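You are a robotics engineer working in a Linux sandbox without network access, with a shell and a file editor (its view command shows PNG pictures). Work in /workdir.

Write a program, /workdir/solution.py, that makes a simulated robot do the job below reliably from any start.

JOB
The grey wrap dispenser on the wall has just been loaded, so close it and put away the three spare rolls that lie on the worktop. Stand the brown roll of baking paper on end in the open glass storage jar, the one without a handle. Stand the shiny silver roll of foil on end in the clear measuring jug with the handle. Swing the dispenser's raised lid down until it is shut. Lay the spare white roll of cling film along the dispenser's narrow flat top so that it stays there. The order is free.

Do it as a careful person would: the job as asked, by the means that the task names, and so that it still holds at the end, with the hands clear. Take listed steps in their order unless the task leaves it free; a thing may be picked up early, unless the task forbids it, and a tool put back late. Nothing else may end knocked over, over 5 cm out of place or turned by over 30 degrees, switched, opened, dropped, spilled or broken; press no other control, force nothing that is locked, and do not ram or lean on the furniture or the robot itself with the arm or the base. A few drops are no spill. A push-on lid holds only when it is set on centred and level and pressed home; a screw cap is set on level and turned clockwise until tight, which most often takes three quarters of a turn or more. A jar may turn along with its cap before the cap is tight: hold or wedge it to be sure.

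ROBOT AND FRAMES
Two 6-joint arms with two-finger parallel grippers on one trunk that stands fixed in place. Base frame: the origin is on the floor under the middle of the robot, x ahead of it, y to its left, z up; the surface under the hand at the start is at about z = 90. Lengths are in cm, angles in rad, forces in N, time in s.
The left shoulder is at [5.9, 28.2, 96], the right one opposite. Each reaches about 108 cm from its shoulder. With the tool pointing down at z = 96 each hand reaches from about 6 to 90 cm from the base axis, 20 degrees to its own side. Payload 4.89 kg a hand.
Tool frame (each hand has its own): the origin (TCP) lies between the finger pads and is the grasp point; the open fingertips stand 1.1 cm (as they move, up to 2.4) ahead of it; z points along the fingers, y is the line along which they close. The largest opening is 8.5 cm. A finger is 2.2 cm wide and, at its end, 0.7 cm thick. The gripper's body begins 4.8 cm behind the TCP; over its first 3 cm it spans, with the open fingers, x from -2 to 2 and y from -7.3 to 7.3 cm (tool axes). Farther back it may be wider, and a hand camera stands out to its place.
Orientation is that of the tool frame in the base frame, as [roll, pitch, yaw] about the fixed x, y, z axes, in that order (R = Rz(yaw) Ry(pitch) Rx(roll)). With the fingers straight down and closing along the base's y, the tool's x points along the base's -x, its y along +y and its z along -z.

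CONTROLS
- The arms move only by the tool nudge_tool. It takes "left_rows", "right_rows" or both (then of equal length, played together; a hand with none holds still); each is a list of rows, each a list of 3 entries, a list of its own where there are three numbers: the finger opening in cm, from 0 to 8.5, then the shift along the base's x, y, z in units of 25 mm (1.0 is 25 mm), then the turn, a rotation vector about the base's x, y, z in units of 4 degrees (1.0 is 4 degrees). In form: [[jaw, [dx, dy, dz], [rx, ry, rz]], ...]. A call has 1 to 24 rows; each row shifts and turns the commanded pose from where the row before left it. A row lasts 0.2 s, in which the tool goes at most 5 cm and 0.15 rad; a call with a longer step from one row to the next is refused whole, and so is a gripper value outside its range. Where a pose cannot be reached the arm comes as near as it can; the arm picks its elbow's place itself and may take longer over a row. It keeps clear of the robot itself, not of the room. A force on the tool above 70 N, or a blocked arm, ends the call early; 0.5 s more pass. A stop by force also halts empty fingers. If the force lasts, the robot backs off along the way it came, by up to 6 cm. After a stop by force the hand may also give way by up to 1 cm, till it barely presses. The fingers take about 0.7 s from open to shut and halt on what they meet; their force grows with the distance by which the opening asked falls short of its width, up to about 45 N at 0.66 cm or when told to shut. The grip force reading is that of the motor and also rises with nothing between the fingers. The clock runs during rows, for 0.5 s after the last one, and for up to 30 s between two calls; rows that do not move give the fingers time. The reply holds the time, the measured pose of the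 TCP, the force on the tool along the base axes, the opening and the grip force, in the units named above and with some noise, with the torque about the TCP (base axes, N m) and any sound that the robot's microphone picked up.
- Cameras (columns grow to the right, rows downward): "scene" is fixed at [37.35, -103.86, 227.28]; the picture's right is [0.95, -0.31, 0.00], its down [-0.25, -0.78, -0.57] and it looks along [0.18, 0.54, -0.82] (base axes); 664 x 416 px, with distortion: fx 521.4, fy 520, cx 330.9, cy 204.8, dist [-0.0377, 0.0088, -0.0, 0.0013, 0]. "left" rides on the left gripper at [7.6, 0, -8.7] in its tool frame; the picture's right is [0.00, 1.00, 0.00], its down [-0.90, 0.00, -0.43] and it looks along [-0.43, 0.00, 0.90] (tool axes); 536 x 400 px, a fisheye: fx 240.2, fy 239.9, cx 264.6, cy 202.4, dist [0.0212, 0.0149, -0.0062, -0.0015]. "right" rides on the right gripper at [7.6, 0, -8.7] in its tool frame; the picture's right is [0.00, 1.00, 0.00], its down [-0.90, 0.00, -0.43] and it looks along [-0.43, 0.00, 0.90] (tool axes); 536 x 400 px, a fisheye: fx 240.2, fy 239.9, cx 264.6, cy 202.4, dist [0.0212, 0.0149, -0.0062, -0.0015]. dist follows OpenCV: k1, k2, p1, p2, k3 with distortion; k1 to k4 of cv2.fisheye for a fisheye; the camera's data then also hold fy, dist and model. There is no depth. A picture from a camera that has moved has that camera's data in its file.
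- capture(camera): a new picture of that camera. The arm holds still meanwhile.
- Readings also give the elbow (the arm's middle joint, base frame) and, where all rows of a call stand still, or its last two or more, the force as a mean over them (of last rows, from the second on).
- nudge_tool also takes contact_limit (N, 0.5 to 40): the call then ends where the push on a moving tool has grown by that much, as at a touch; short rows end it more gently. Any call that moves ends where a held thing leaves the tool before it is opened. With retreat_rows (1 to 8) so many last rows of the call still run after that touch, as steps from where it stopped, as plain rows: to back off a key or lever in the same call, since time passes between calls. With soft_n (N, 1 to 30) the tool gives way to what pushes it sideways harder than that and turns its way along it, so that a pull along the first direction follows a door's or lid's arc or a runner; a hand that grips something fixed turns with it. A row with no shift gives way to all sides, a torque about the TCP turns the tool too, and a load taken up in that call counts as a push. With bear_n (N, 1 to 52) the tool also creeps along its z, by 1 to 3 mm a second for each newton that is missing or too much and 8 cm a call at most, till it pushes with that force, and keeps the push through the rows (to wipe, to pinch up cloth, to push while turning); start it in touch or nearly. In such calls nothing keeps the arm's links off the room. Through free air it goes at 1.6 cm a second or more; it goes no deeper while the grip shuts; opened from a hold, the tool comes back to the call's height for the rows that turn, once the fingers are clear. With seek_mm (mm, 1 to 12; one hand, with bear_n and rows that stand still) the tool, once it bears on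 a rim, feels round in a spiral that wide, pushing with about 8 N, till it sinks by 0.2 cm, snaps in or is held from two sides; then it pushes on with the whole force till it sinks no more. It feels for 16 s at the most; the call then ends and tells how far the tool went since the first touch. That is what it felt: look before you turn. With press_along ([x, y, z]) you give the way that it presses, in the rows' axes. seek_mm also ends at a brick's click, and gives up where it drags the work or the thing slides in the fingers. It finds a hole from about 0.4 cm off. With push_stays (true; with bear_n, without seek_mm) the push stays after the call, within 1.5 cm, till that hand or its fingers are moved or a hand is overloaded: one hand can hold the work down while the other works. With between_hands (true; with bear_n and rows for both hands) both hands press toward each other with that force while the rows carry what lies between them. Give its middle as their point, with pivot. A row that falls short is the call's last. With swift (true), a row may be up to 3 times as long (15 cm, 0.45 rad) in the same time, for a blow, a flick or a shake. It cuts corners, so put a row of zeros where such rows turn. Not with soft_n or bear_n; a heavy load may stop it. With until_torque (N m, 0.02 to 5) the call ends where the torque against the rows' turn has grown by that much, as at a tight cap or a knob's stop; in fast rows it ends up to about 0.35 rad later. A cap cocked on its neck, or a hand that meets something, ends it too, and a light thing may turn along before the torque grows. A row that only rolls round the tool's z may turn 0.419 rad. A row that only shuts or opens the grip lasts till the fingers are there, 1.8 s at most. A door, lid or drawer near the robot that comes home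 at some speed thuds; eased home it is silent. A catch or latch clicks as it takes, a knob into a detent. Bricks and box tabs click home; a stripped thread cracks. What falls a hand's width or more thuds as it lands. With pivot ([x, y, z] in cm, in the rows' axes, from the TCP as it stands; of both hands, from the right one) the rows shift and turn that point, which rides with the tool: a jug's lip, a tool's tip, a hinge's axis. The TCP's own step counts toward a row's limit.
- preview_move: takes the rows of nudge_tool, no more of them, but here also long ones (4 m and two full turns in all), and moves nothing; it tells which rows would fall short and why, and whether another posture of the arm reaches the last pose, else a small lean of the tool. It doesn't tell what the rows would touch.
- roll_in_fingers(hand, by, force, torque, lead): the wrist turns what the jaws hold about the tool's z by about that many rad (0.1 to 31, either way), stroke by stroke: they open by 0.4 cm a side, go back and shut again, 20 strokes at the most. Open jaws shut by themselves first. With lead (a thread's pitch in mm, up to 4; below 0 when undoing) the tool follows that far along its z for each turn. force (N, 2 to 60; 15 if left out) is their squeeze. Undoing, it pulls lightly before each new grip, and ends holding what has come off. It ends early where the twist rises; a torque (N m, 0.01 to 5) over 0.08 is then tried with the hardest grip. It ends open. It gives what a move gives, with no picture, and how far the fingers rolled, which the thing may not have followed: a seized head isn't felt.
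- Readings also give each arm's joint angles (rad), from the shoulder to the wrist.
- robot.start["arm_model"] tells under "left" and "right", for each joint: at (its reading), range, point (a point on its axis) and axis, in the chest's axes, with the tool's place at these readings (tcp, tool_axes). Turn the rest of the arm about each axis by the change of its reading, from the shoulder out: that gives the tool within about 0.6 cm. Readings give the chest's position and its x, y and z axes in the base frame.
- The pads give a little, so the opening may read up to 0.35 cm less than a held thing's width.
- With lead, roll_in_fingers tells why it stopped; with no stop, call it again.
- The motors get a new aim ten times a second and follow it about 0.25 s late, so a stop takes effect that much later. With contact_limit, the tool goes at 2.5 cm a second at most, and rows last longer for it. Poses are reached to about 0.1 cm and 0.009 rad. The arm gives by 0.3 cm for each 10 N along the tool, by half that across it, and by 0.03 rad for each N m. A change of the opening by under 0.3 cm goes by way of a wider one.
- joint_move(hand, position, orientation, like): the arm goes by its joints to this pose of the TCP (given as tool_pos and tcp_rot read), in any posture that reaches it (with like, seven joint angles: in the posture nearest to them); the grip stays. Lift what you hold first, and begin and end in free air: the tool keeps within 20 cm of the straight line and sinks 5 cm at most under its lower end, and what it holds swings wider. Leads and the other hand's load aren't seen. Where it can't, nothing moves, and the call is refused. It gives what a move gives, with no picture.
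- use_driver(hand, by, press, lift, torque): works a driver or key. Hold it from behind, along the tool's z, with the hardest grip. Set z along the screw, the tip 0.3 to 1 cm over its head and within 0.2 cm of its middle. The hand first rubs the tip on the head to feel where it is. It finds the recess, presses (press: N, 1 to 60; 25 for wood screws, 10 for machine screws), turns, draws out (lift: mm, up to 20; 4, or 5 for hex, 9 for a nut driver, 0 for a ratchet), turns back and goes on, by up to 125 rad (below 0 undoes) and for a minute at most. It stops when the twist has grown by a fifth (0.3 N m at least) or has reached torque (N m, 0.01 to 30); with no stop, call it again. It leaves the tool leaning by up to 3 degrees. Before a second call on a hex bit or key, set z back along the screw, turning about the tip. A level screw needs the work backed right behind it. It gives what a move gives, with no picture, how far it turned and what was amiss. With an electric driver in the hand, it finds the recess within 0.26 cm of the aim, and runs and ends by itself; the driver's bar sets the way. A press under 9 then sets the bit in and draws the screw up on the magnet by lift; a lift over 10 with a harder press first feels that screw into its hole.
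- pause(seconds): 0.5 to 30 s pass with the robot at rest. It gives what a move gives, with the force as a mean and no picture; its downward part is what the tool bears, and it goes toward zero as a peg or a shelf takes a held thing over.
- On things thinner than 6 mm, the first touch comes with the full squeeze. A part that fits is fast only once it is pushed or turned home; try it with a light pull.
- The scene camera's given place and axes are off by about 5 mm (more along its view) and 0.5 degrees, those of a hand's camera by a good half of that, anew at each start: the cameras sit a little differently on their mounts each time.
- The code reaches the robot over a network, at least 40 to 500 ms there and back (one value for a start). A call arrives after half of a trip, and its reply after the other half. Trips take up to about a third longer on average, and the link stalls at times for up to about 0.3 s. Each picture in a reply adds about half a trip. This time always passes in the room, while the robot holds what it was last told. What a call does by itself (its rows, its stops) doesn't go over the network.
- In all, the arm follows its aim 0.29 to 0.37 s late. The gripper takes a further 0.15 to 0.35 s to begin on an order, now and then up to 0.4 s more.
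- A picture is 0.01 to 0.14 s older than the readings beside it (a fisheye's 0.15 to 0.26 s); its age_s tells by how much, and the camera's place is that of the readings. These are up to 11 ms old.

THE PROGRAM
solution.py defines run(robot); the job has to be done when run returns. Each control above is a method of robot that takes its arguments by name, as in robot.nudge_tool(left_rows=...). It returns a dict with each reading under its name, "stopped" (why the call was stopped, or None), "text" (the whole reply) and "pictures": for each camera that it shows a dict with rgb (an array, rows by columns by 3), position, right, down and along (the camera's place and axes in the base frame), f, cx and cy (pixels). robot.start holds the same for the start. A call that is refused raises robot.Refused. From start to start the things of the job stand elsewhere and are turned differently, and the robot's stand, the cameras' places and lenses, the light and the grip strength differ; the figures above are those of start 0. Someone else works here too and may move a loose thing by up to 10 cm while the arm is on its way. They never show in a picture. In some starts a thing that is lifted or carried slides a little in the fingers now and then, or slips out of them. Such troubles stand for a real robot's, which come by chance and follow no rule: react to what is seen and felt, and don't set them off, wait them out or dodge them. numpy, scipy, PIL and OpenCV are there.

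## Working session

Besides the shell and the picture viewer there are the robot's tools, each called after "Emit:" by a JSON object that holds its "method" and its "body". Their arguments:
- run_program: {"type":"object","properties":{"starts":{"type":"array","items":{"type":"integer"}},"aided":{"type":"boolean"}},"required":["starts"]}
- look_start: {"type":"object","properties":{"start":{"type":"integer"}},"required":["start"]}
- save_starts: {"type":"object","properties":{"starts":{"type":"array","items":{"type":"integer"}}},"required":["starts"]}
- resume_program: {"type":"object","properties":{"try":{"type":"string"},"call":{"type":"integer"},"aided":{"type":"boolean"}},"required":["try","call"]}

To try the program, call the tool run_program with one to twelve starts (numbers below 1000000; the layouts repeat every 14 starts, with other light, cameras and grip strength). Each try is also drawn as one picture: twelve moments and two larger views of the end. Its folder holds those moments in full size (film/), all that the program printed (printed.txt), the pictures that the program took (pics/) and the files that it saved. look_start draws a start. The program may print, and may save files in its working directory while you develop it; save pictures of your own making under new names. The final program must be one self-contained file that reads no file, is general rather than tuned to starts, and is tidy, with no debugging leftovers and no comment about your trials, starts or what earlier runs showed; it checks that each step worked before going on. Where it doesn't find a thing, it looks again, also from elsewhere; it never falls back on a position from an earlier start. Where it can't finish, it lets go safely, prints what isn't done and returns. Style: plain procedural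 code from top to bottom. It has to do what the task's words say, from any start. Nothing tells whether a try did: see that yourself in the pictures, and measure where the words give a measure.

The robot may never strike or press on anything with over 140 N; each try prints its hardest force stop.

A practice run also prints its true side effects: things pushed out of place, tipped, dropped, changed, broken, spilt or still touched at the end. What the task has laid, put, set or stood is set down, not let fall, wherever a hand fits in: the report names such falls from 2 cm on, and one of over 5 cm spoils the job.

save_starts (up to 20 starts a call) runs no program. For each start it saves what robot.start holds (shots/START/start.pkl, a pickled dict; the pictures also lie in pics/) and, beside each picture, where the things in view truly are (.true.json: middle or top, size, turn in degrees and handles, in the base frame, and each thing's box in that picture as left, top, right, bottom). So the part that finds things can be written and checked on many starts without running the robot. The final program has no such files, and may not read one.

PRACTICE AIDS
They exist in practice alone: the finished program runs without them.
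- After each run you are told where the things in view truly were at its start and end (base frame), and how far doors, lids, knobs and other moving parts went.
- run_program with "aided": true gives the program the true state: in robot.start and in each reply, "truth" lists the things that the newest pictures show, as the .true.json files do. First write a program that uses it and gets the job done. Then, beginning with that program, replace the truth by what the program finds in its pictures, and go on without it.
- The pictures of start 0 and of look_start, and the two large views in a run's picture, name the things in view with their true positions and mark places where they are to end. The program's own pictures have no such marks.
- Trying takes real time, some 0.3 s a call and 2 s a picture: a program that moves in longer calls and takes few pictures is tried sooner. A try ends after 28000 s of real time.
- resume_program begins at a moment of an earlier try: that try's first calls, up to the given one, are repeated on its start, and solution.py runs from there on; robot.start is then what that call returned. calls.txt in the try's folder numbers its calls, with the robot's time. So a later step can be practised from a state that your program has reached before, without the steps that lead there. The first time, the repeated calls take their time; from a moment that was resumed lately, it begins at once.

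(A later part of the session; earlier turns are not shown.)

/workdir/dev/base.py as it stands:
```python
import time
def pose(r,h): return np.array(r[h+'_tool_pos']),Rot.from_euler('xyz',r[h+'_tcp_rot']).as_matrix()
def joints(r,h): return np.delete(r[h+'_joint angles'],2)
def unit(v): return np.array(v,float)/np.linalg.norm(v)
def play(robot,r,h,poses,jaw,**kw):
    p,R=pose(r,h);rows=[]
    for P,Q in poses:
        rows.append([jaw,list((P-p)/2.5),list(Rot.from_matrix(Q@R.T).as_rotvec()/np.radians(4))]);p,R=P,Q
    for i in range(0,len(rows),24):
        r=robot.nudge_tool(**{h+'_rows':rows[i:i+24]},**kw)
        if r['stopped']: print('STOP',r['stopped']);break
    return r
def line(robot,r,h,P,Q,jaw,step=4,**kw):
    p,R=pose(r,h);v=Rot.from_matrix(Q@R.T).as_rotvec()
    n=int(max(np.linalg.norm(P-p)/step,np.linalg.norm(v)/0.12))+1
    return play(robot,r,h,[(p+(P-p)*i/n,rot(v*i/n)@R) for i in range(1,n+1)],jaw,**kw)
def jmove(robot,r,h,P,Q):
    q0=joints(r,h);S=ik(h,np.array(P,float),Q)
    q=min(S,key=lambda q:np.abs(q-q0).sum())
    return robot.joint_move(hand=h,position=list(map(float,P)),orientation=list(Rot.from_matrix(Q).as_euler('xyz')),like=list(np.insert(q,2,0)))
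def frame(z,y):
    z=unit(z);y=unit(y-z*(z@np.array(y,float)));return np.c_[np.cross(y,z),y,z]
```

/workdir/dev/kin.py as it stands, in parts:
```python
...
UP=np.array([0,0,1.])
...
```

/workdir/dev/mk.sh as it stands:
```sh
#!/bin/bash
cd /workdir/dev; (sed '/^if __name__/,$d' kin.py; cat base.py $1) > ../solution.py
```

Emit:
{"method": "run_program", "body": {"starts": [0], "aided": true}}

```text
start 0: the program ran to its end; ended at 53 s after 34 calls; force stops 0; side effects: none; picture: runs/005_start0/film.png
truly, at the start (base frame, cm): new baking paper roll middle [41.0, -27.0, 91.7], turned -176.0 degrees; glass storage jar middle [34.4, -8.7, 98.2], turned -93.0 degrees; new kitchen foil roll middle [45.0, -48.0, 91.7], turned -178.0 degrees; measuring jug middle [38.4, -58.7, 97.2], turned 7.0 degrees; dispenser lid middle [83.2, -34.3, 130.3], turned to 101.7 degrees (shut 0.0, open 102.0); new cling film roll middle [61.0, -37.0, 91.7], turned 0.0 degrees; dispenser top top [91.9, -34.3, 132.0], turned -90.0 degrees; lid middle [59.0, 15.0, 95.9], turned -84.0 degrees; food box middle [59.0, 15.0, 93.0], turned -84.0 degrees; sponge middle [62.0, 41.0, 91.6]; lunch box catch middle [70.3, 18.3, 94.4], turned to 0.0 degrees (shut 0.0, open 90.0); lunch box lid middle [77.7, 18.0, 96.7], turned to -0.0 degrees (shut 0.0, open 105.0); lunch box middle [78.0, 18.0, 92.1], turned -92.0 degrees; washing-up liquid middle [85.0, 43.0, 101.2], turned -85.0 degrees; bread roll middle [59.0, -3.0, 92.3]
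truly, at the end (base frame, cm): new baking paper roll middle [41.0, -27.0, 91.7], turned -176.0 degrees; glass storage jar middle [34.4, -8.7, 98.2], turned -93.0 degrees; new kitchen foil roll middle [45.0, -48.0, 91.7], turned -178.0 degrees; measuring jug middle [38.4, -58.7, 97.2], turned 7.0 degrees; dispenser lid middle [83.2, -34.3, 130.3], turned to 101.7 degrees (shut 0.0, open 102.0); new cling film roll middle [61.0, -37.0, 91.7], turned 0.0 degrees; dispenser top top [91.9, -34.3, 132.0], turned -90.0 degrees; bread roll middle [59.0, -3.0, 92.3]; lid middle [59.0, 15.0, 95.9], turned -84.0 degrees; food box middle [59.0, 15.0, 93.0], turned -84.0 degrees; marker pen middle [74.7, -1.2, 90.8], turned -110.0 degrees; lunch box catch middle [70.3, 18.3, 94.4], turned to 0.0 degrees (shut 0.0, open 90.0)
truly, parts that move: dispenser lid turns from 0 (shut) to 102 (open) degrees: 101.7 at the start, 101.7 to 101.7 on the way, 101.7 at the end; lunch box catch turns from 0 (shut) to 90 (open) degrees: 0 at the start, 0 to 0 on the way, 0 at the end; lunch box lid turns from 0 (shut) to 105 (open) degrees: -0 at the start, -0 to -0 on the way, -0 at the end; foil flap turns from 0 (shut) to 60 (open) degrees: -0 at the start, -0 to -0 on the way, -0 at the end
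2.4 [ 54.85 -34.15 135.01] 2.8668317794799805
[ 54.85 -34.15 135.  ]
5.5 [ 62.25 -33.99 139.95] 8.371335744857788
[ 62.26 -34.   139.93]
9.1 [ 62.02 -34.12 122.3 ] 14.71303415298462
[ 62.05 -34.13 122.31]
15.9 [ 70.01 -62.07 130.  ] 23.58304190635681
[ 70.02 -62.04 130.  ]
22.7 [ 67.98  -7.99 130.01] 33.51295232772827
[ 67.98  -7.99 130.01]
28.6 [ 44.98  -9.   125.  ] 42.55486583709717
[ 44.96  -9.   125.01]
34.1 [ 44.99 -54.98 125.01] 50.712270975112915
[ 45.   -54.98 125.  ]
39.1 [ 49.99 -37.06 114.96] 57.938234090805054
[ 50.01 -37.03 115.01]
```

```bash
cd /workdir; cat > dev/mont.py <<'E'
import sys,glob
from PIL import Image,ImageDraw
def mont(files,out,cols=3,sc=1.0):
    ims=[Image.open(f).convert('RGB') for f in files]
    w=int(max(i.width for i in ims)*sc);h=int(max(i.height for i in ims)*sc)
    M=Image.new('RGB',(w*cols,h*((len(ims)+cols-1)//cols)))
    for k,(i,f) in enumerate(zip(ims,files)):
        i=i.resize((int(i.width*sc),int(i.height*sc)),Image.LANCZOS);ImageDraw.Draw(i).text((2,2),f.split('/')[-1],fill=(255,255,0))
        M.paste(i,((k%cols)*w,(k//cols)*h))
    M.save(out)
if __name__=='__main__':
    mont(sys.argv[4:],sys.argv[1],int(sys.argv[2]),float(sys.argv[3]))
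E
ls runs/005_start0/pics/*.png; f=($(ls runs/005_start0/pics/*.png | grep -v 000_)); python3 dev/mont.py /tmp/a.png 2 1.5 ${f[@]:1:4};python3 dev/mont.py /tmp/b.png 3 1.1 ${f[0]} ${f[@]:5:5}
```

```text
runs/005_start0/pics/000_left.png
runs/005_start0/pics/000_right.png
runs/005_start0/pics/000_scene.png
runs/005_start0/pics/003_right.png
runs/005_start0/pics/007_right.png
runs/005_start0/pics/010_right.png
runs/005_start0/pics/016_right.png
runs/005_start0/pics/021_right.png
runs/005_start0/pics/026_right.png
runs/005_start0/pics/031_right.png
runs/005_start0/pics/036_right.png
runs/005_start0/pics/040_left.png
runs/005_start0/pics/042_left.png
```

View /tmp/a.png

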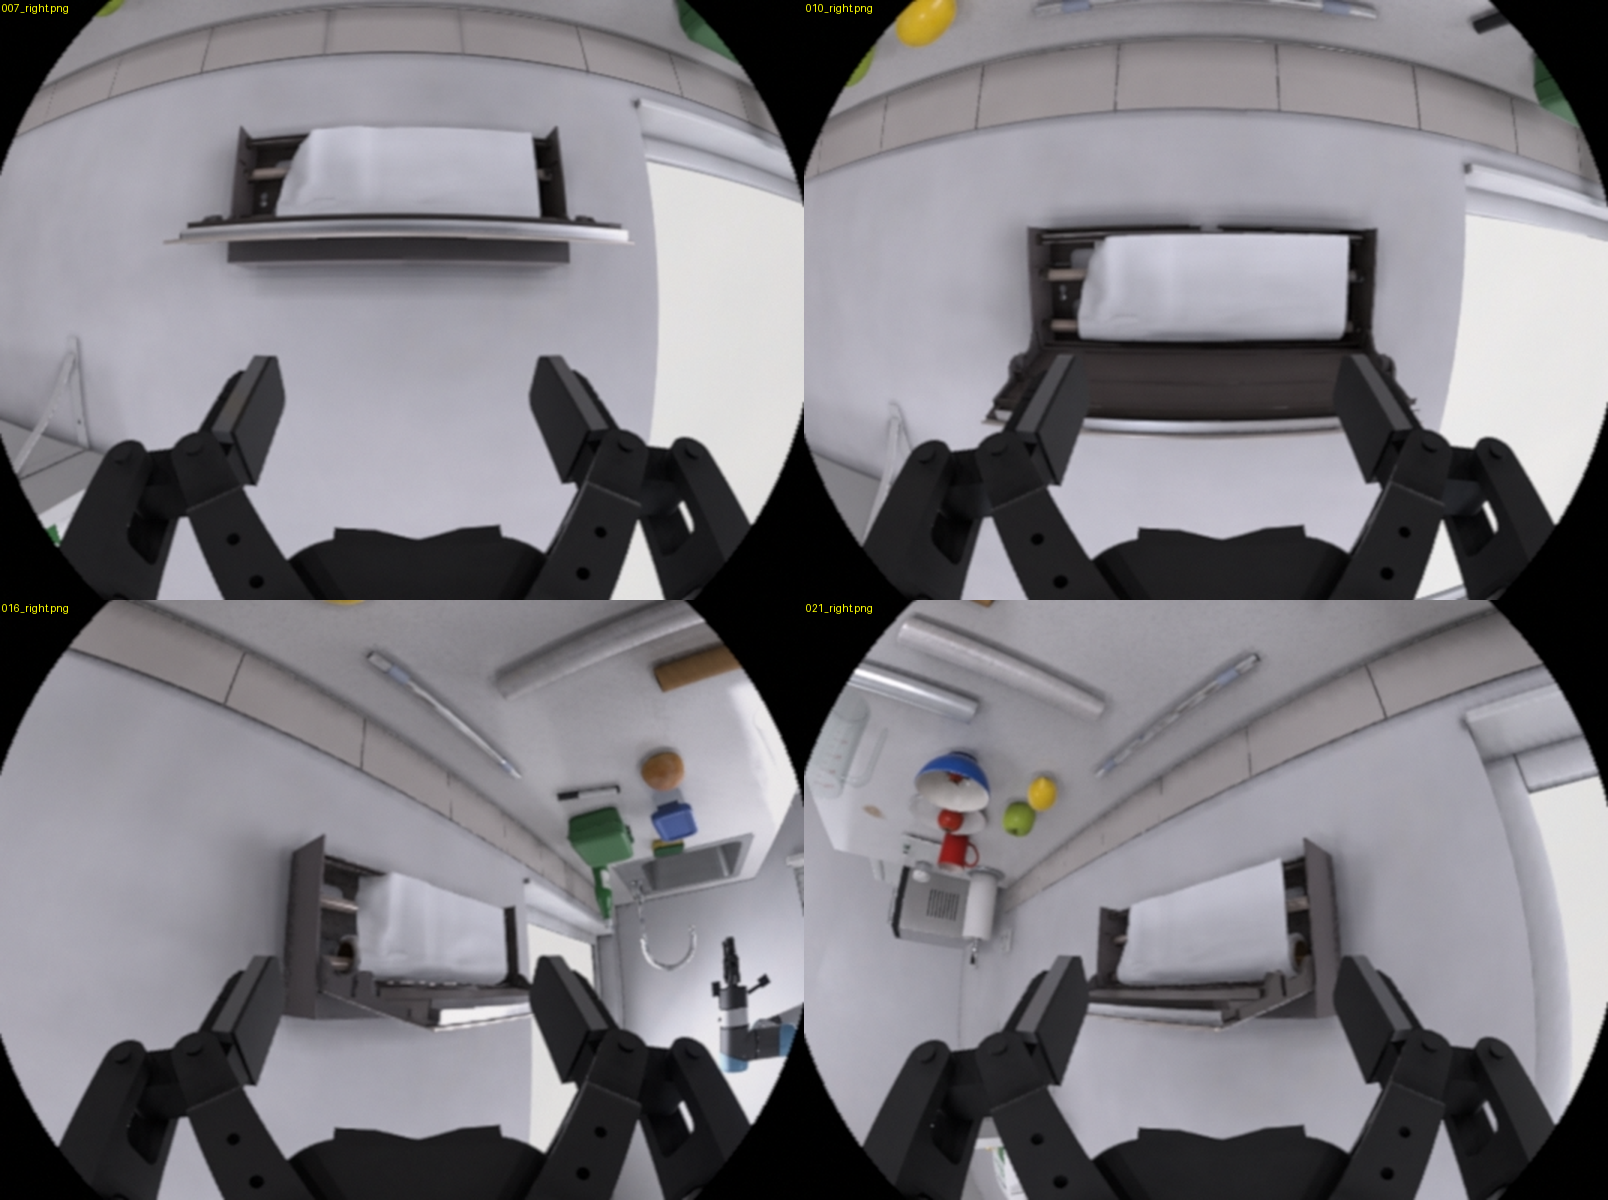

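View /tmp/b.png

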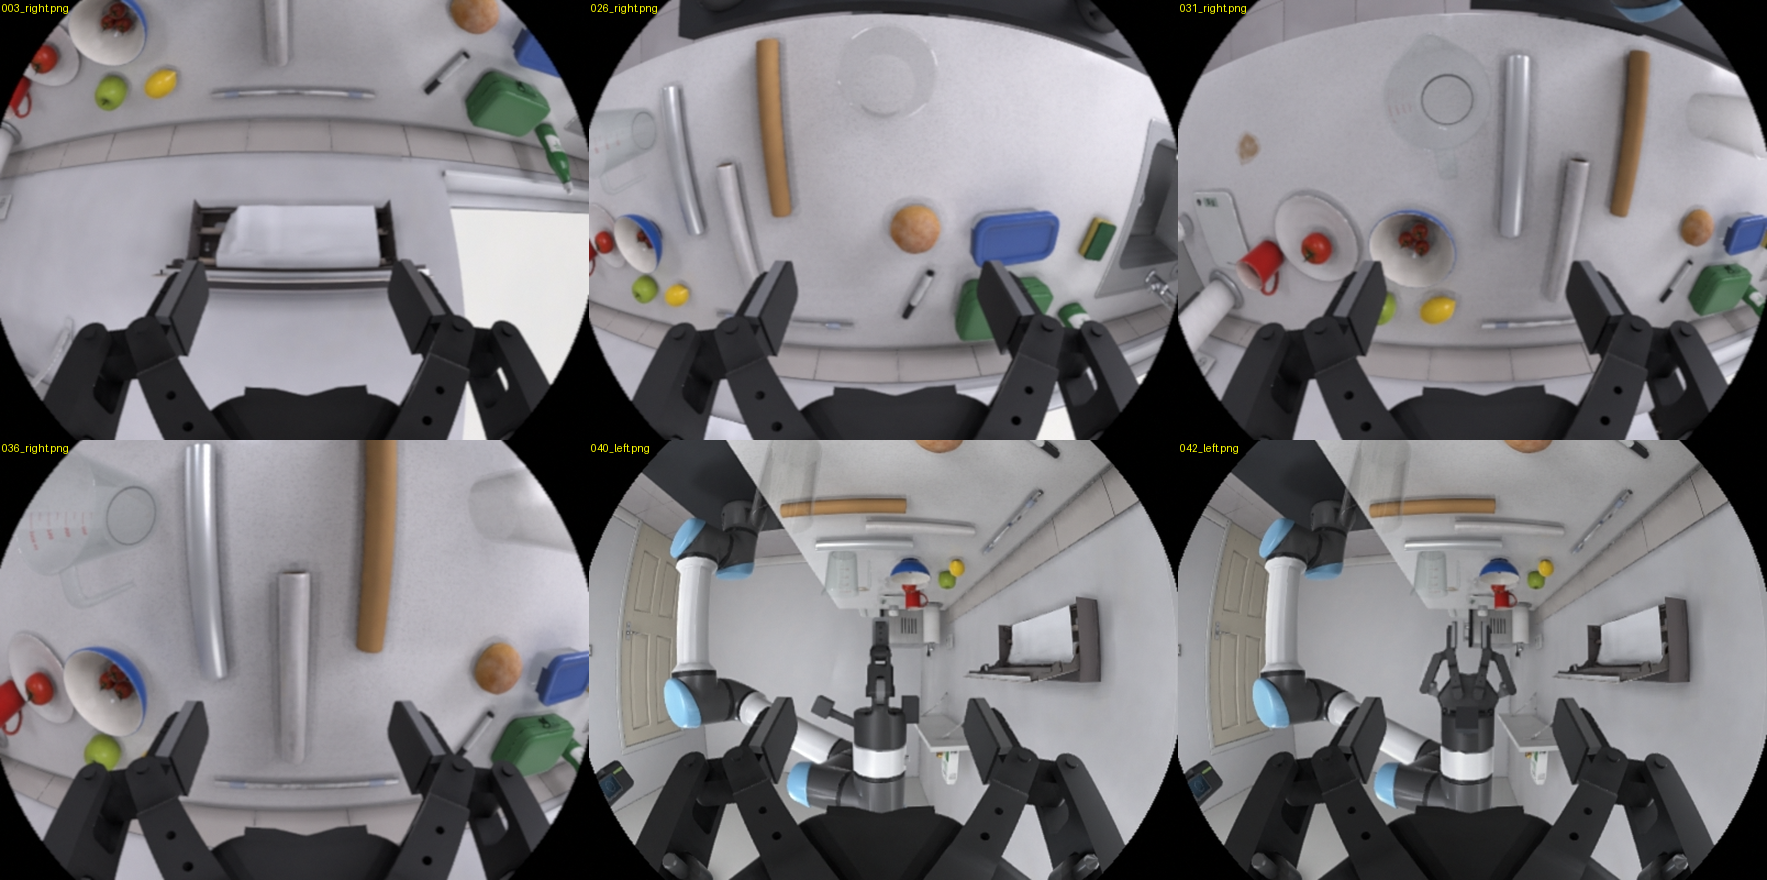

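```bash
cd /workdir; cat > dev/cam.py <<'E'
import numpy as np,cv2,json
from PIL import Image
def load(f):
    p=json.load(open(f.replace('.png','.json')))
    for k in('position','right','down','along','dist'):p[k]=np.array(p[k],float)
    p['rgb']=np.array(Image.open(f).convert('RGB'));return p
def project(pic,P):
    d=np.asarray(P,float)-pic['position']
    x,y,z=d@pic['right'],d@pic['down'],d@pic['along'];k=pic['dist']
    if pic['model']=='fisheye':
        r=np.hypot(x,y)+1e-9;t=np.minimum(np.arctan2(r,z),1.5);t2=t*t
        s=t*(1+t2*(k[0]+t2*(k[1]+t2*(k[2]+t2*k[3]))))/r
        u,v=x*s,y*s
    else:
        z=np.maximum(z,1e-3);x,y=np.clip(x/z,-2,2),np.clip(y/z,-2,2);r2=x*x+y*y
        s=1+r2*(k[0]+r2*(k[1]+r2*k[4]))
        u=x*s+2*k[2]*x*y+k[3]*(r2+2*x*x);v=y*s+k[2]*(r2+2*y*y)+2*k[3]*x*y
    return np.stack([pic['cx']+pic['f']*u,pic['cy']+pic['fy']*v],-1)
def ray(pic,uv):
    K=np.array([[pic['f'],0,pic['cx']],[0,pic['fy'],pic['cy']],[0,0,1]])
    uv=np.array(uv,float).reshape(-1,1,2)
    n=(cv2.fisheye.undistortPoints(uv,K,pic['dist']) if pic['model']=='fisheye' else cv2.undistortPoints(uv,K,pic['dist'])).reshape(-1,2)
    d=n[:,:1]*pic['right']+n[:,1:]*pic['down']+pic['along']
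    return d/np.linalg.norm(d,axis=1,keepdims=True)
def plane_view(pic,o,a,b,ra,rb,ppc=10,grid=True):
    A,B=np.meshgrid(np.arange(ra[0],ra[1],1/ppc),np.arange(rb[0],rb[1],1/ppc))
    uv=project(pic,np.array(o)+A[...,None]*np.array(a)+B[...,None]*np.array(b)).astype(np.float32)
    im=cv2.remap(pic['rgb'],uv[...,0],uv[...,1],cv2.INTER_CUBIC)
    if grid:
        for i in range(int(np.ceil(ra[0])),int(ra[1])):
            x=int((i-ra[0])*ppc);cv2.line(im,(x,0),(x,6 if i%5 else 14),(255,0,0))
            if i%5==0:cv2.putText(im,str(i),(x,24),0,0.4,(255,0,0))
        for i in range(int(np.ceil(rb[0])),int(rb[1])):
            y=int((i-rb[0])*ppc);cv2.line(im,(0,y),(6 if i%5 else 14,y),(255,0,0))
            if i%5==0:cv2.putText(im,str(i),(14,y),0,0.4,(255,0,0))
    return im
E
cd dev; python3 - <<'E'
from cam import *
d='../runs/005_start0/pics/'
a=plane_view(load(d+'040_left.png'),[50,-10,125],[-1,0,0],[0,0,-1],(-14,22),(-32,5),14)
b=plane_view(load(d+'042_left.png'),[50,-10,125],[-1,0,0],[0,0,-1],(-14,22),(-32,5),14)
c=plane_view(load(d+'021_right.png'),[91.9,-16.3,132],[1,0,0],[0,0,-1],(-20,6),(-5,21),20)
e=plane_view(load(d+'016_right.png'),[91.9,-52.3,132],[1,0,0],[0,0,-1],(-20,6),(-5,21),20)
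M=np.zeros((1040,1040,3),np.uint8);M[:518,:504]=a;M[:518,520:1024]=b;M[520:,:520]=c;M[520:,520:]=e
Image.fromarray((255*(M/255)**0.7).astype(np.uint8)).save('/tmp/a.png')
E
```

```text
(no output)
```

View /tmp/a.png

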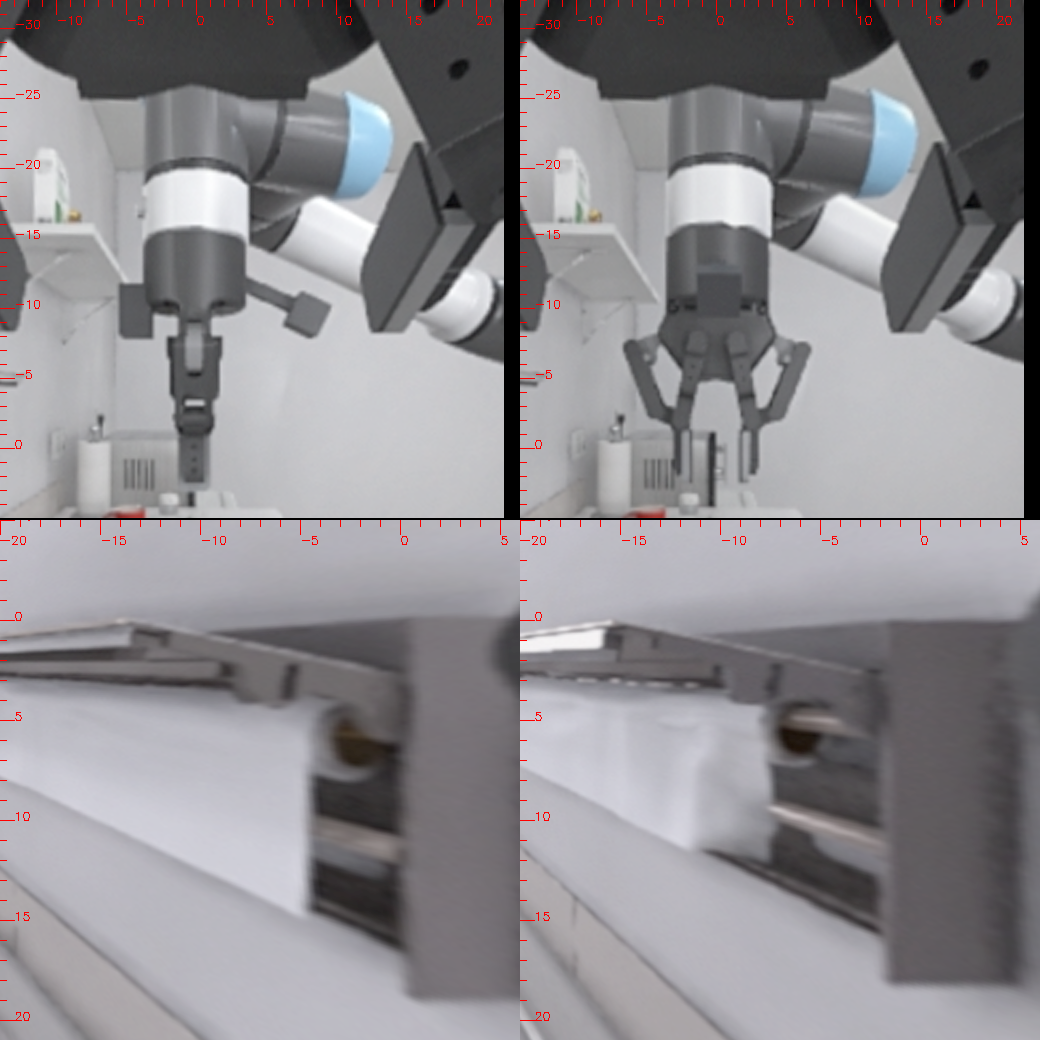

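```bash
cd /workdir/dev; python3 - <<'E'
from cam import *
np.set_printoptions(precision=2,suppress=True)
d='../runs/005_start0/pics/'
P={k:load(d+k+'_right.png') for k in('007','010','016','021')}
off={'007':(0,0),'010':(804,0),'016':(0,600),'021':(804,600)}
def tri(obs):
    A=np.zeros((3,3));b=np.zeros(3)
    for k,uv in obs.items():
        uv=(np.array(uv)-off[k]+0.5)/1.5-0.5;r=ray(P[k],uv)[0];M=np.eye(3)-np.outer(r,r);A+=M;b+=M@P[k]['position']
    X=np.linalg.solve(A,b)
    return X,[np.linalg.norm(project(P[k],X)-((np.array(uv)-off[k]+0.5)/1.5-0.5)).round(1) for k,uv in obs.items()]
print('bf-',tri({'007':(241,126),'010':(1029,228),'016':(325,835)}))
print('bf+',tri({'007':(557,127),'010':(1377,229),'021':(1305,838)}))
print('tf-',tri({'007':(228,263),'016':(322,1017)}))
print('tf+',tri({'007':(571,263),'021':(1305,1017)}))
print('lid-',tri({'007':(164,242),'010':(981,421),'016':(437,1029)}))
print('lid+',tri({'007':(634,243),'021':(1222,1029)}))
c=plane_view(P['021'],[91.9,-34.3+19.4,132],[1,0,0],[0,0,-1],(-20,6),(-5,21),20)
e=plane_view(P['016'],[91.9,-34.3-19.4,132],[1,0,0],[0,0,-1],(-20,6),(-5,21),20)
f=plane_view(P['007'],[89.1,-34.3,132],[0,-1,0],[0,0,-1],(-26,26),(-5,21),20)
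M=np.vstack([np.hstack([c,e]),f])
Image.fromarray((255*(M/255)**0.7).astype(np.uint8)).save('/tmp/a.png')
E
```

```text
bf- (array([ 88.82, -53.03, 114.72]), [np.float64(0.5), np.float64(0.7), np.float64(0.4)])
bf+ (array([ 88.91, -14.43, 114.86]), [np.float64(0.7), np.float64(0.1), np.float64(0.9)])
tf- (array([ 88.27, -52.84, 131.74]), [np.float64(0.5), np.float64(0.6)])
tf+ (array([ 87.63, -14.92, 131.83]), [np.float64(0.7), np.float64(0.9)])
lid- (array([ 75.94, -52.78, 131.62]), [np.float64(0.4), np.float64(1.5), np.float64(2.3)])
lid+ (array([ 76.43, -14.5 , 131.69]), [np.float64(0.7), np.float64(0.9)])
```

View /tmp/a.png

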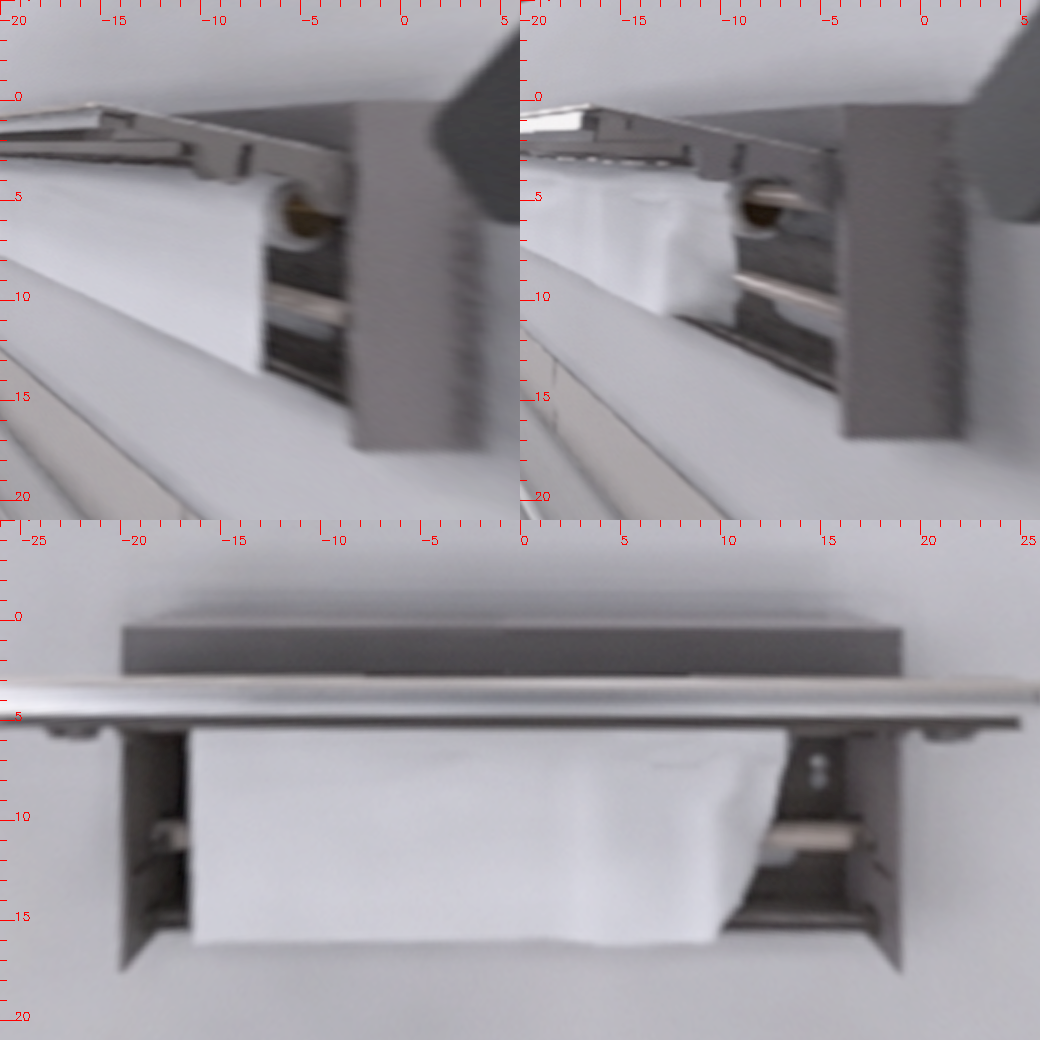

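```bash
cd /workdir; cat >> dev/base.py <<'E'
def tr(r,n):
    return next((t for t in r.get('truth',[]) if t['name']==n),None)
def show(tag,r,h):
    print(tag,r['t'],np.round(pose(r,h)[0],2),'F',r[h+'_wrist_force'],'T',r[h+'_ft_torque'],'w',r[h+'_grip_width'],r[h+'_finger_force'],r['stopped'],[l for l in r['text'].split('\n') if 'sound' in l or 'hear' in l])
E
cat > dev/e2.py <<'E'
def run(robot):
    r=robot.start;h='right'
    Y=np.array([0,1.,0]);X=np.array([1.,0,0])
    piv=np.array([89.4,-34.3,128.7])
    def tip(a,rad=10.5,off=0.8):
        a=np.radians(a);return piv+rad*np.array([-np.sin(a),0,-np.cos(a)])+off*np.array([-np.cos(a),0,np.sin(a)])
    def P(a,off):
        f=np.radians(15+35*a/102);R=frame([np.cos(f),0,-np.sin(f)],Y)
        return tip(a,off=off)-2.4*R[:,2],R
    r=line(robot,r,h,np.array([60,-34.3,145]),P(102,0)[1],0)
    r=line(robot,r,h,*P(102,5),0);show('over',r,h)
    robot.capture(camera='right')
    r=line(robot,r,h,*P(102,0.5),0,step=0.3,contact_limit=2);show('touch',r,h);print(r['text'])
    for a in range(96,-1,-8):
        r=line(robot,r,h,*P(a,1.2),0,step=0.4,contact_limit=15);show(a,r,h);print((tr(r,'dispenser lid')or{}).get('now'))
        if a%24==0: robot.capture(camera='right')
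    r=line(robot,r,h,*P(0,-1),0,step=0.2,contact_limit=8);show('home',r,h);print(r['text']);print((tr(r,'dispenser lid')or{}).get('now'))
    r=line(robot,r,h,*P(0,20),0);show('back',r,h);robot.capture(camera='right');print((tr(r,'dispenser lid')or{}).get('now'))
    r=line(robot,r,h,np.array([68,-34.3,145]),frame([1,0,-0.4],Y),0);robot.capture(camera='right')
    R=frame([1,0,-0.6],Y)
    r=line(robot,r,h,np.array([91,-34.3,138])-2.4*R[:,2],R,0);show('',r,h)
    r=line(robot,r,h,np.array([96,-34.3,138])-2.4*R[:,2],R,0,step=0.15,contact_limit=3);show('wall',r,h);r=robot.pause(seconds=0.5);show('wall',r,h);print(pose(r,h)[0]+2.4*R[:,2])
    r=line(robot,r,h,np.array([92,-34.3,135])-2.4*R[:,2],R,0);show('',r,h)
    r=line(robot,r,h,np.array([92,-34.3,131])-2.4*R[:,2],R,0,step=0.15,contact_limit=3);show('top',r,h);r=robot.pause(seconds=0.5);show('top',r,h);print(pose(r,h)[0]+2.4*R[:,2])
    r=line(robot,r,h,np.array([85,-34.3,136])-2.4*R[:,2],R,0)
    r=line(robot,r,h,np.array([60,-34.3,136])-2.4*R[:,2],R,8.5);robot.capture(camera='right');robot.capture(camera='scene')
E
dev/mk.sh e2.py
```

```text
(no output)
```

Emit:
{"method": "run_program", "body": {"starts": [0], "aided": true}}

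```text
start 0: the program ran to its end; ended at 62 s after 37 calls; force stops 0; side effects: none; picture: runs/006_start0/film.png
truly, at the start (base frame, cm): new baking paper roll middle [41.0, -27.0, 91.7], turned -176.0 degrees; glass storage jar middle [34.4, -8.7, 98.2], turned -93.0 degrees; new kitchen foil roll middle [45.0, -48.0, 91.7], turned -178.0 degrees; measuring jug middle [38.4, -58.7, 97.2], turned 7.0 degrees; dispenser lid middle [83.2, -34.3, 130.3], turned to 101.7 degrees (shut 0.0, open 102.0); new cling film roll middle [61.0, -37.0, 91.7], turned 0.0 degrees; dispenser top top [91.9, -34.3, 132.0], turned -90.0 degrees; lid middle [59.0, 15.0, 95.9], turned -84.0 degrees; food box middle [59.0, 15.0, 93.0], turned -84.0 degrees; sponge middle [62.0, 41.0, 91.6]; lunch box catch middle [70.3, 18.3, 94.4], turned to 0.0 degrees (shut 0.0, open 90.0); lunch box lid middle [77.7, 18.0, 96.7], turned to -0.0 degrees (shut 0.0, open 105.0); lunch box middle [78.0, 18.0, 92.1], turned -92.0 degrees; washing-up liquid middle [85.0, 43.0, 101.2], turned -85.0 degrees; bread roll middle [59.0, -3.0, 92.3]
truly, at the end (base frame, cm): new baking paper roll middle [41.0, -27.0, 91.7], turned -176.0 degrees; glass storage jar middle [34.4, -8.7, 98.2], turned -93.0 degrees; new kitchen foil roll middle [45.0, -48.0, 91.7], turned -178.0 degrees; measuring jug middle [38.4, -58.7, 97.2], turned 7.0 degrees; dispenser lid middle [89.1, -34.3, 122.2], turned to -0.0 degrees (shut 0.0, open 102.0); new cling film roll middle [61.0, -37.0, 91.7], turned 0.0 degrees; dispenser top top [91.9, -34.3, 132.0], turned -90.0 degrees; lid middle [59.0, 15.0, 95.9], turned -84.0 degrees; sponge middle [62.0, 41.0, 91.6]; lunch box catch middle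 [70.3, 18.3, 94.4], turned to 0.0 degrees (shut 0.0, open 90.0); cling film sheet middle [91.0, -33.1, 124.0]; lunch box lid middle [77.7, 18.0, 96.7], turned to -0.0 degrees (shut 0.0, open 105.0); lunch box middle [78.0, 18.0, 92.1], turned -92.0 degrees; washing-up liquid middle [85.0, 43.0, 101.2], turned -85.0 degrees; bread roll middle [59.0, -3.0, 92.3]
truly, parts that move: dispenser lid turns from 0 (shut) to 102 (open) degrees: 101.7 at the start, 0 to 101.7 on the way, -0 at the end; lunch box catch turns from 0 (shut) to 90 (open) degrees: 0 at the start, 0 to 0 on the way, 0 at the end; lunch box lid turns from 0 (shut) to 105 (open) degrees: -0 at the start, -0 to -0 on the way, -0 at the end; foil flap turns from 0 (shut) to 60 (open) degrees: -0 at the start, -0 to -0 on the way, -0 at the end; film clip's sprung half turns from -6 (shut) to 28 (open) degrees: -2.4 at the start, -2.4 to -2.4 on the way, -2.4 at the end; film clip's sprung half turns from -6 (shut) to 28 (open) degrees: -2.4 at the start, -2.4 to -2.4 on the way, -2.4 at the end; film clip's sprung half turns from -6 (shut) to 28 (open) degrees: -2.4 at the start, -2.4 to -2.4 on the way, -2.4 at the end
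.01, 0.0] w 0.02 34.5 stopped in row 5 (right hand): the force on the tool changed by as much as was asked; the commanded pose now lies on the row's line, as far along as the tool got []
t: 35.9
left_tool_pos: [51.27, 28.2, 122.95]
left_tcp_rot: [-3.142, 0.0, -3.141]
left_wrist_force: [-0.6, 0.2, 0.8]
left_ft_torque: [0.02, -0.05, -0.03]
left_grip_width: 8.52
left_finger_force: 0.0
left_joint angles: [0.009, -0.066, 0.0, 1.412, 1.346, 1.571, 0.009]
left_elbow: [2.98, 41.36, 138.25]
right_tool_pos: [86.26, -34.26, 118.87]
right_tcp_rot: [-3.14, 1.307, -3.14]
right_wrist_force: [-0.3, -0.3, 0.6]
right_ft_torque: [0.01, 0.01, 0.0]
right_grip_width: 0.02
right_finger_force: 34.5
right_joint angles: [-0.101, 0.456, 0.0, 1.611, 3.374, 1.475, -0.026]
right_elbow: [24.88, -43.29, 134.23]
right joints allow a turn about the tool's z of: [2.967, -2.967]
chest position: [-0.0, -0.0, 95.98]
chest axes: [[1.0, 0.0, 0.0], [0.0, 1.0, 0.0], [0.0, 0.0, 1.0]]
stopped in row 5 (right hand): the force on the tool changed by as much as was asked; the commanded pose now lies on the row's line, as far along as the tool got
-0.0
back 37.7 [ 67.06 -34.44 118.53] F [0.6, 0.0, -0.4] T [0.0, 0.01, 0.03] w 0.02 36.3 None []
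-0.0
 42.8 [ 88.83 -34.19 139.36] F [-0.6, -0.2, 0.3] T [0.0, 0.0, -0.02] w 0.02 36.6 None []
STOP stopped in row 24 (right hand): the force on the tool changed by as much as was asked; the commanded pose now lies on the row's line, as far along as the tool got
wall 48.7 [ 92.38 -34.37 139.39] F [0.2, -0.8, 0.0] T [0.02, -0.01, 0.01] w 0.02 36.2 stopped in row 24 (right hand): the force on the tool changed by as much as was asked; the commanded pose now lies on the row's line, as far along as the tool got []
wall 49.9 [ 92.38 -34.38 139.4 ] F [0.1, 0.1, -0.1] T [0.0, 0.03, -0.01] w 0.02 36.4 None []
[ 94.43798302 -34.38       138.16521019]
 51.1 [ 89.79 -34.15 136.18] F [-0.7, 0.1, 0.5] T [-0.01, 0.0, 0.01] w 0.02 36.5 None []
STOP stopped in row 16 (right hand): the force on the tool changed by as much as was asked; the commanded pose now lies on the row's line, as far along as the tool got
top 55.1 [ 90.1  -34.46 134.18] F [0.1, -0.3, 0.3] T [0.0, 0.02, 0.0] w 0.02 36.1 stopped in row 16 (right hand): the force on the tool changed by as much as was asked; the commanded pose now lies on the row's line, as far along as the tool got []
top 56.3 [ 90.14 -34.35 134.17] F [0.1, -0.4, 0.0] T [0.02, 0.01, 0.0] w 0.02 35.7 None []
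[ 92.19798302 -34.35       132.93521019]
```

```bash
cd /workdir; grep -v -E "^(left_|right_|chest|right joints)" runs/006_start0/printed.txt | cut -c1-170 | head -50; f=($(ls runs/006_start0/pics/*.png | grep -v 000_)); python3 dev/mont.py /tmp/a.png 4 0.75 ${f[@]}
```

```text
over 5.2 [ 78.81 -34.18 137.55] F [0.3, 0.0, 1.0] T [-0.01, -0.01, 0.0] w 0.02 36.2 None []
STOP stopped in row 15 (right hand): the force on the tool changed by as much as was asked; the commanded pose now lies on the row's line, as far along as the tool got
touch 9.4 [ 77.76 -34.32 133.98] F [0.4, 0.3, -0.3] T [-0.02, 0.03, -0.01] w 0.02 36.2 stopped in row 15 (right hand): the force on the tool changed by as much as was ask
t: 9.4
stopped in row 15 (right hand): the force on the tool changed by as much as was asked; the commanded pose now lies on the row's line, as far along as the tool got
96 11.9 [ 77.62 -34.19 132.72] F [0.5, -0.1, 0.8] T [0.02, 0.03, -0.03] w 0.02 35.5 None ['heard: click']
0.0
88 14.0 [ 77.12 -34.31 131.15] F [0.5, 0.9, 0.6] T [0.01, 0.04, -0.01] w 0.02 35.6 None []
0.0
80 15.6 [ 77.09 -34.25 129.7 ] F [-0.2, 0.0, 0.3] T [-0.01, -0.03, 0.0] w 0.02 35.8 None []
0.0
72 17.3 [ 77.36 -34.37 128.27] F [0.0, -0.4, 0.1] T [0.01, 0.01, -0.01] w 0.02 36.3 None []
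0.0
64 19.6 [ 77.43 -34.29 126.54] F [0.3, -0.8, 0.3] T [-0.01, 0.0, -0.01] w 0.02 36.6 None []
0.0
56 21.3 [ 78.   -34.25 125.24] F [-0.1, 1.0, -0.6] T [0.0, 0.02, 0.0] w 0.02 36.5 None []
0.0
48 23.1 [ 78.73 -34.35 123.79] F [-0.2, 0.2, -0.1] T [-0.01, -0.01, 0.01] w 0.02 36.1 None []
0.0
40 25.2 [ 79.65 -34.31 122.59] F [0.1, 0.1, -0.8] T [0.01, -0.01, -0.01] w 0.02 36.0 None []
0.0
32 26.8 [ 80.65 -34.3  121.44] F [0.6, -0.4, 0.5] T [0.01, 0.0, 0.01] w 0.02 36.7 None []
0.0
24 28.5 [ 81.83 -34.29 120.54] F [0.0, 0.8, 0.9] T [0.04, 0.0, 0.0] w 0.02 35.9 None []
0.0
16 30.5 [ 83.06 -34.36 119.81] F [-0.3, -0.6, -0.6] T [0.0, -0.01, -0.01] w 0.02 36.5 None []
0.0
8 32.2 [ 84.44 -34.24 119.15] F [0.3, -0.2, 0.6] T [0.01, 0.01, -0.04] w 0.02 35.9 None []
0.0
0 33.8 [ 85.94 -34.31 118.93] F [0.1, -0.7, 0.9] T [0.01, -0.01, -0.01] w 0.02 36.5 None []
0.0
STOP stopped in row 5 (right hand): the force on the tool changed by as much as was asked; the commanded pose now lies on the row's line, as far along as the tool got
home 35.9 [ 86.26 -34.26 118.87] F [-0.3, -0.3, 0.6] T [0.01, 0.01, 0.0] w 0.02 34.5 stopped in row 5 (right hand): the force on the tool changed by as much as was asked;
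t: 35.9
stopped in row 5 (right hand): the force on the tool changed by as much as was asked; the commanded pose now lies on the row's line, as far along as the tool got
-0.0
back 37.7 [ 67.06 -34.44 118.53] F [0.6, 0.0, -0.4] T [0.0, 0.01, 0.03] w 0.02 36.3 None []
-0.0
 42.8 [ 88.83 -34.19 139.36] F [-0.6, -0.2, 0.3] T [0.0, 0.0, -0.02] w 0.02 36.6 None []
STOP stopped in row 24 (right hand): the force on the tool changed by as much as was asked; the commanded pose now lies on the row's line, as far along as the tool got
wall 48.7 [ 92.38 -34.37 139.39] F [0.2, -0.8, 0.0] T [0.02, -0.01, 0.01] w 0.02 36.2 stopped in row 24 (right hand): the force on the tool changed by as much as was aske
wall 49.9 [ 92.38 -34.38 139.4 ] F [0.1, 0.1, -0.1] T [0.0, 0.03, -0.01] w 0.02 36.4 None []
[ 94.43798302 -34.38       138.16521019]
 51.1 [ 89.79 -34.15 136.18] F [-0.7, 0.1, 0.5] T [-0.01, 0.0, 0.01] w 0.02 36.5 None []
STOP stopped in row 16 (right hand): the force on the tool changed by as much as was asked; the commanded pose now lies on the row's line, as far along as the tool got
top 55.1 [ 90.1  -34.46 134.18] F [0.1, -0.3, 0.3] T [0.0, 0.02, 0.0] w 0.02 36.1 stopped in row 16 (right hand): the force on the tool changed by as much as was asked; t
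top 56.3 [ 90.14 -34.35 134.17] F [0.1, -0.4, 0.0] T [0.02, 0.01, 0.0] w 0.02 35.7 None []
[ 92.19798302 -34.35       132.93521019]
```

View /tmp/a.png

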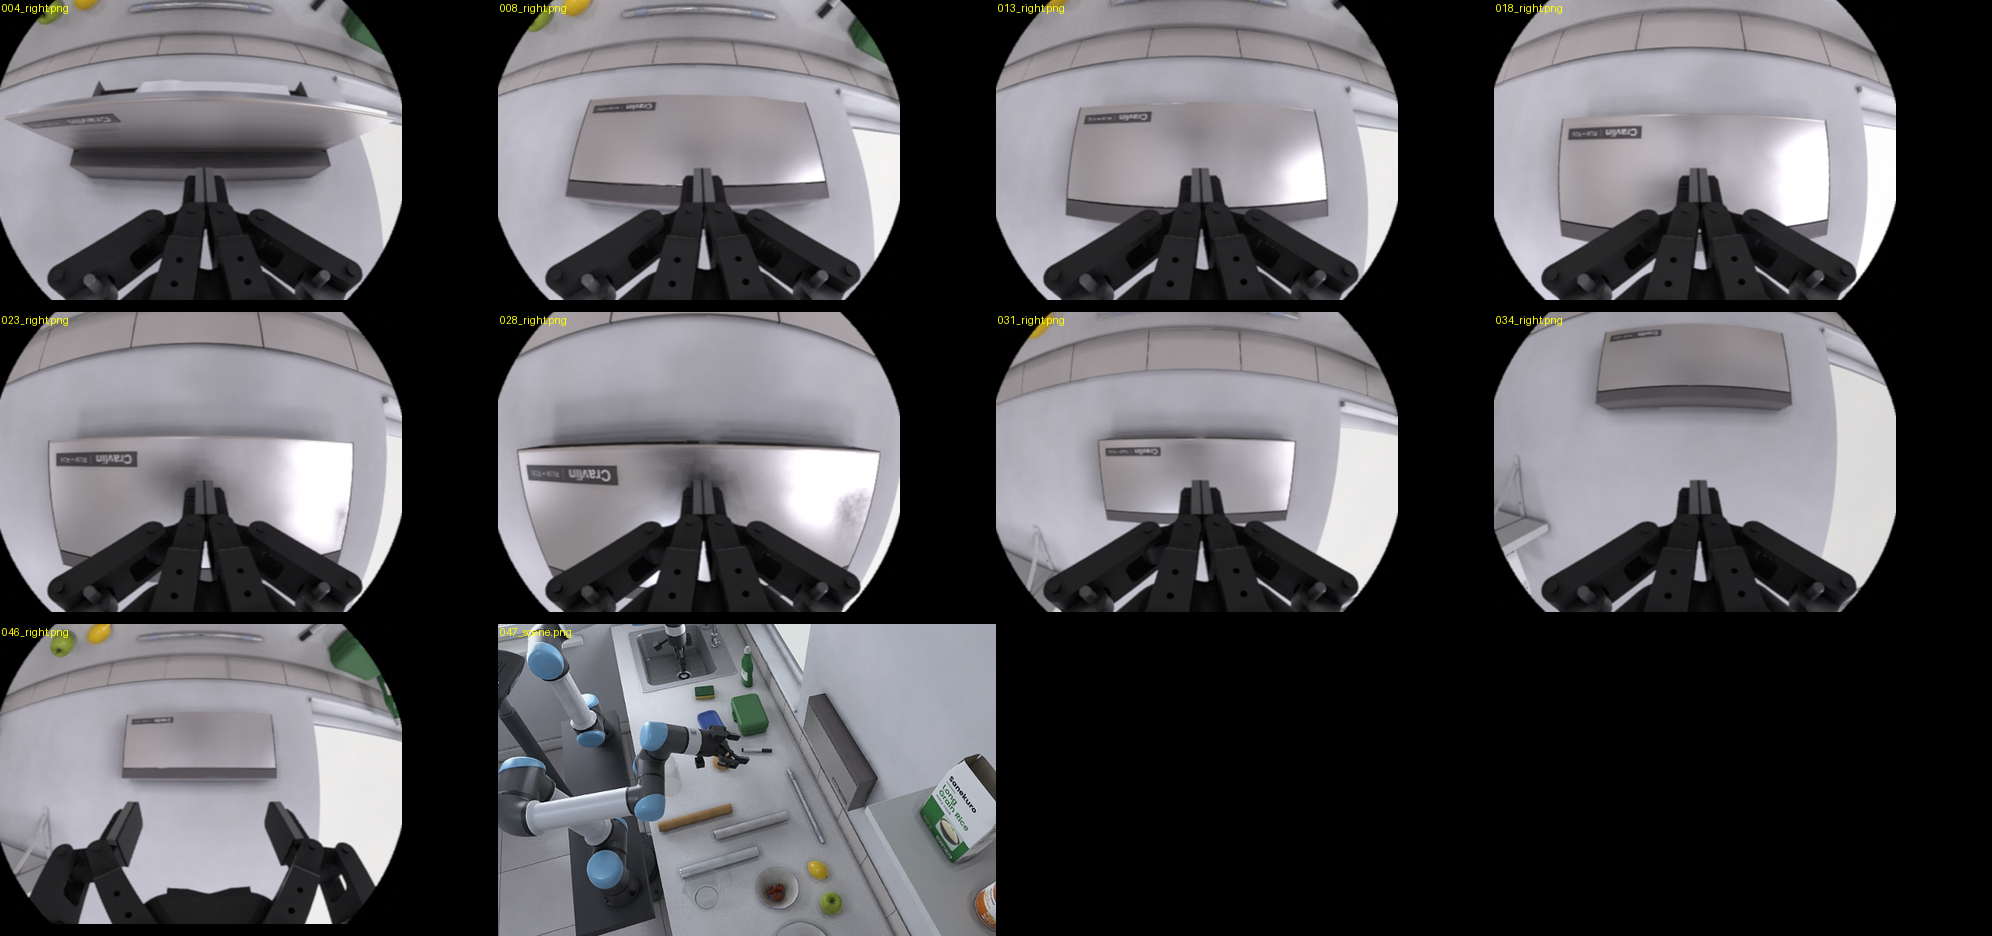

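```bash
cd /workdir; cat > dev/e3.py <<'E'
def run(robot):
    r=robot.start;h='right'
    Y=np.array([0,1.,0]);X=np.array([1.,0,0])
    def rl(r):
        t=tr(r,'new cling film roll');return t and (t['centre'],t['yaw'],t['tilt'])
    R=frame([1,0,-1],Y)
    r=line(robot,r,h,np.array([60,-34.3,145]),R,0)
    r=line(robot,r,h,np.array([78,-34.3,137]),R,0)
    r=line(robot,r,h,np.array([78,-34.3,131]),R,0,step=0.6)
    r=line(robot,r,h,np.array([58,-37,125]),frame([0,0,-1],Y),8.5)
    D=frame([0,0,-1],Y);e=1.2
    r=line(robot,r,h,np.array([61,-37,105]),D,6);robot.capture(camera='right')
    r=robot.pause(seconds=2);show('empty',r,h)
    r=line(robot,r,h,np.array([61,-37,91.7+2.3-e]),D,6,step=2);show('down',r,h)
    r=play(robot,r,h,[pose(r,h)]*2,0);show('grip',r,h);print(rl(r));robot.capture(camera='right')
    r=line(robot,r,h,np.array([61,-37,125]),D,0,step=3);r=robot.pause(seconds=2);show('lift',r,h);print(rl(r))
    f=np.radians(20);R=frame([np.cos(f),0,-np.sin(f)],np.array([np.sin(f),0,np.cos(f)]))
    r=line(robot,r,h,np.array([70,-34.3,138]),R,0,step=3);show('turn',r,h);print(rl(r));robot.capture(camera='right')
    r=line(robot,r,h,np.array([90,-34.3,137]),R,0,step=2);show('near',r,h);print(rl(r))
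    r=line(robot,r,h,np.array([94,-34.3,137]),R,0,step=0.2,contact_limit=3);show('wall',r,h);print(rl(r))
    r=line(robot,r,h,pose(r,h)[0]-0.25*X,R,0)
    r=line(robot,r,h,pose(r,h)[0]-4*UP,R,0,step=0.2,contact_limit=3);show('top',r,h);print(rl(r));robot.capture(camera='right')
    r=play(robot,r,h,[(pose(r,h)[0]+0.4*UP,R)]*1,0)
    r=play(robot,r,h,[pose(r,h)]*4,4.2);show('open',r,h);print(rl(r));robot.capture(camera='right')
    for i in range(6):
        r=line(robot,r,h,pose(r,h)[0]-0.5*X,R,4.2,step=0.1);show('back',r,h);print(rl(r))
    robot.capture(camera='right')
    r=line(robot,r,h,pose(r,h)[0]-20*X,R,4.2,step=2);show('back',r,h);print(rl(r))
    r=robot.pause(seconds=10);print(rl(r));robot.capture(camera='right')
E
sed -i "s/r\['stopped'\],\[l/(r['stopped'] or '')[:20],[l/; s/print('STOP',r\['stopped'\]);//" dev/base.py; dev/mk.sh e3.py
```

```text
(no output)
```

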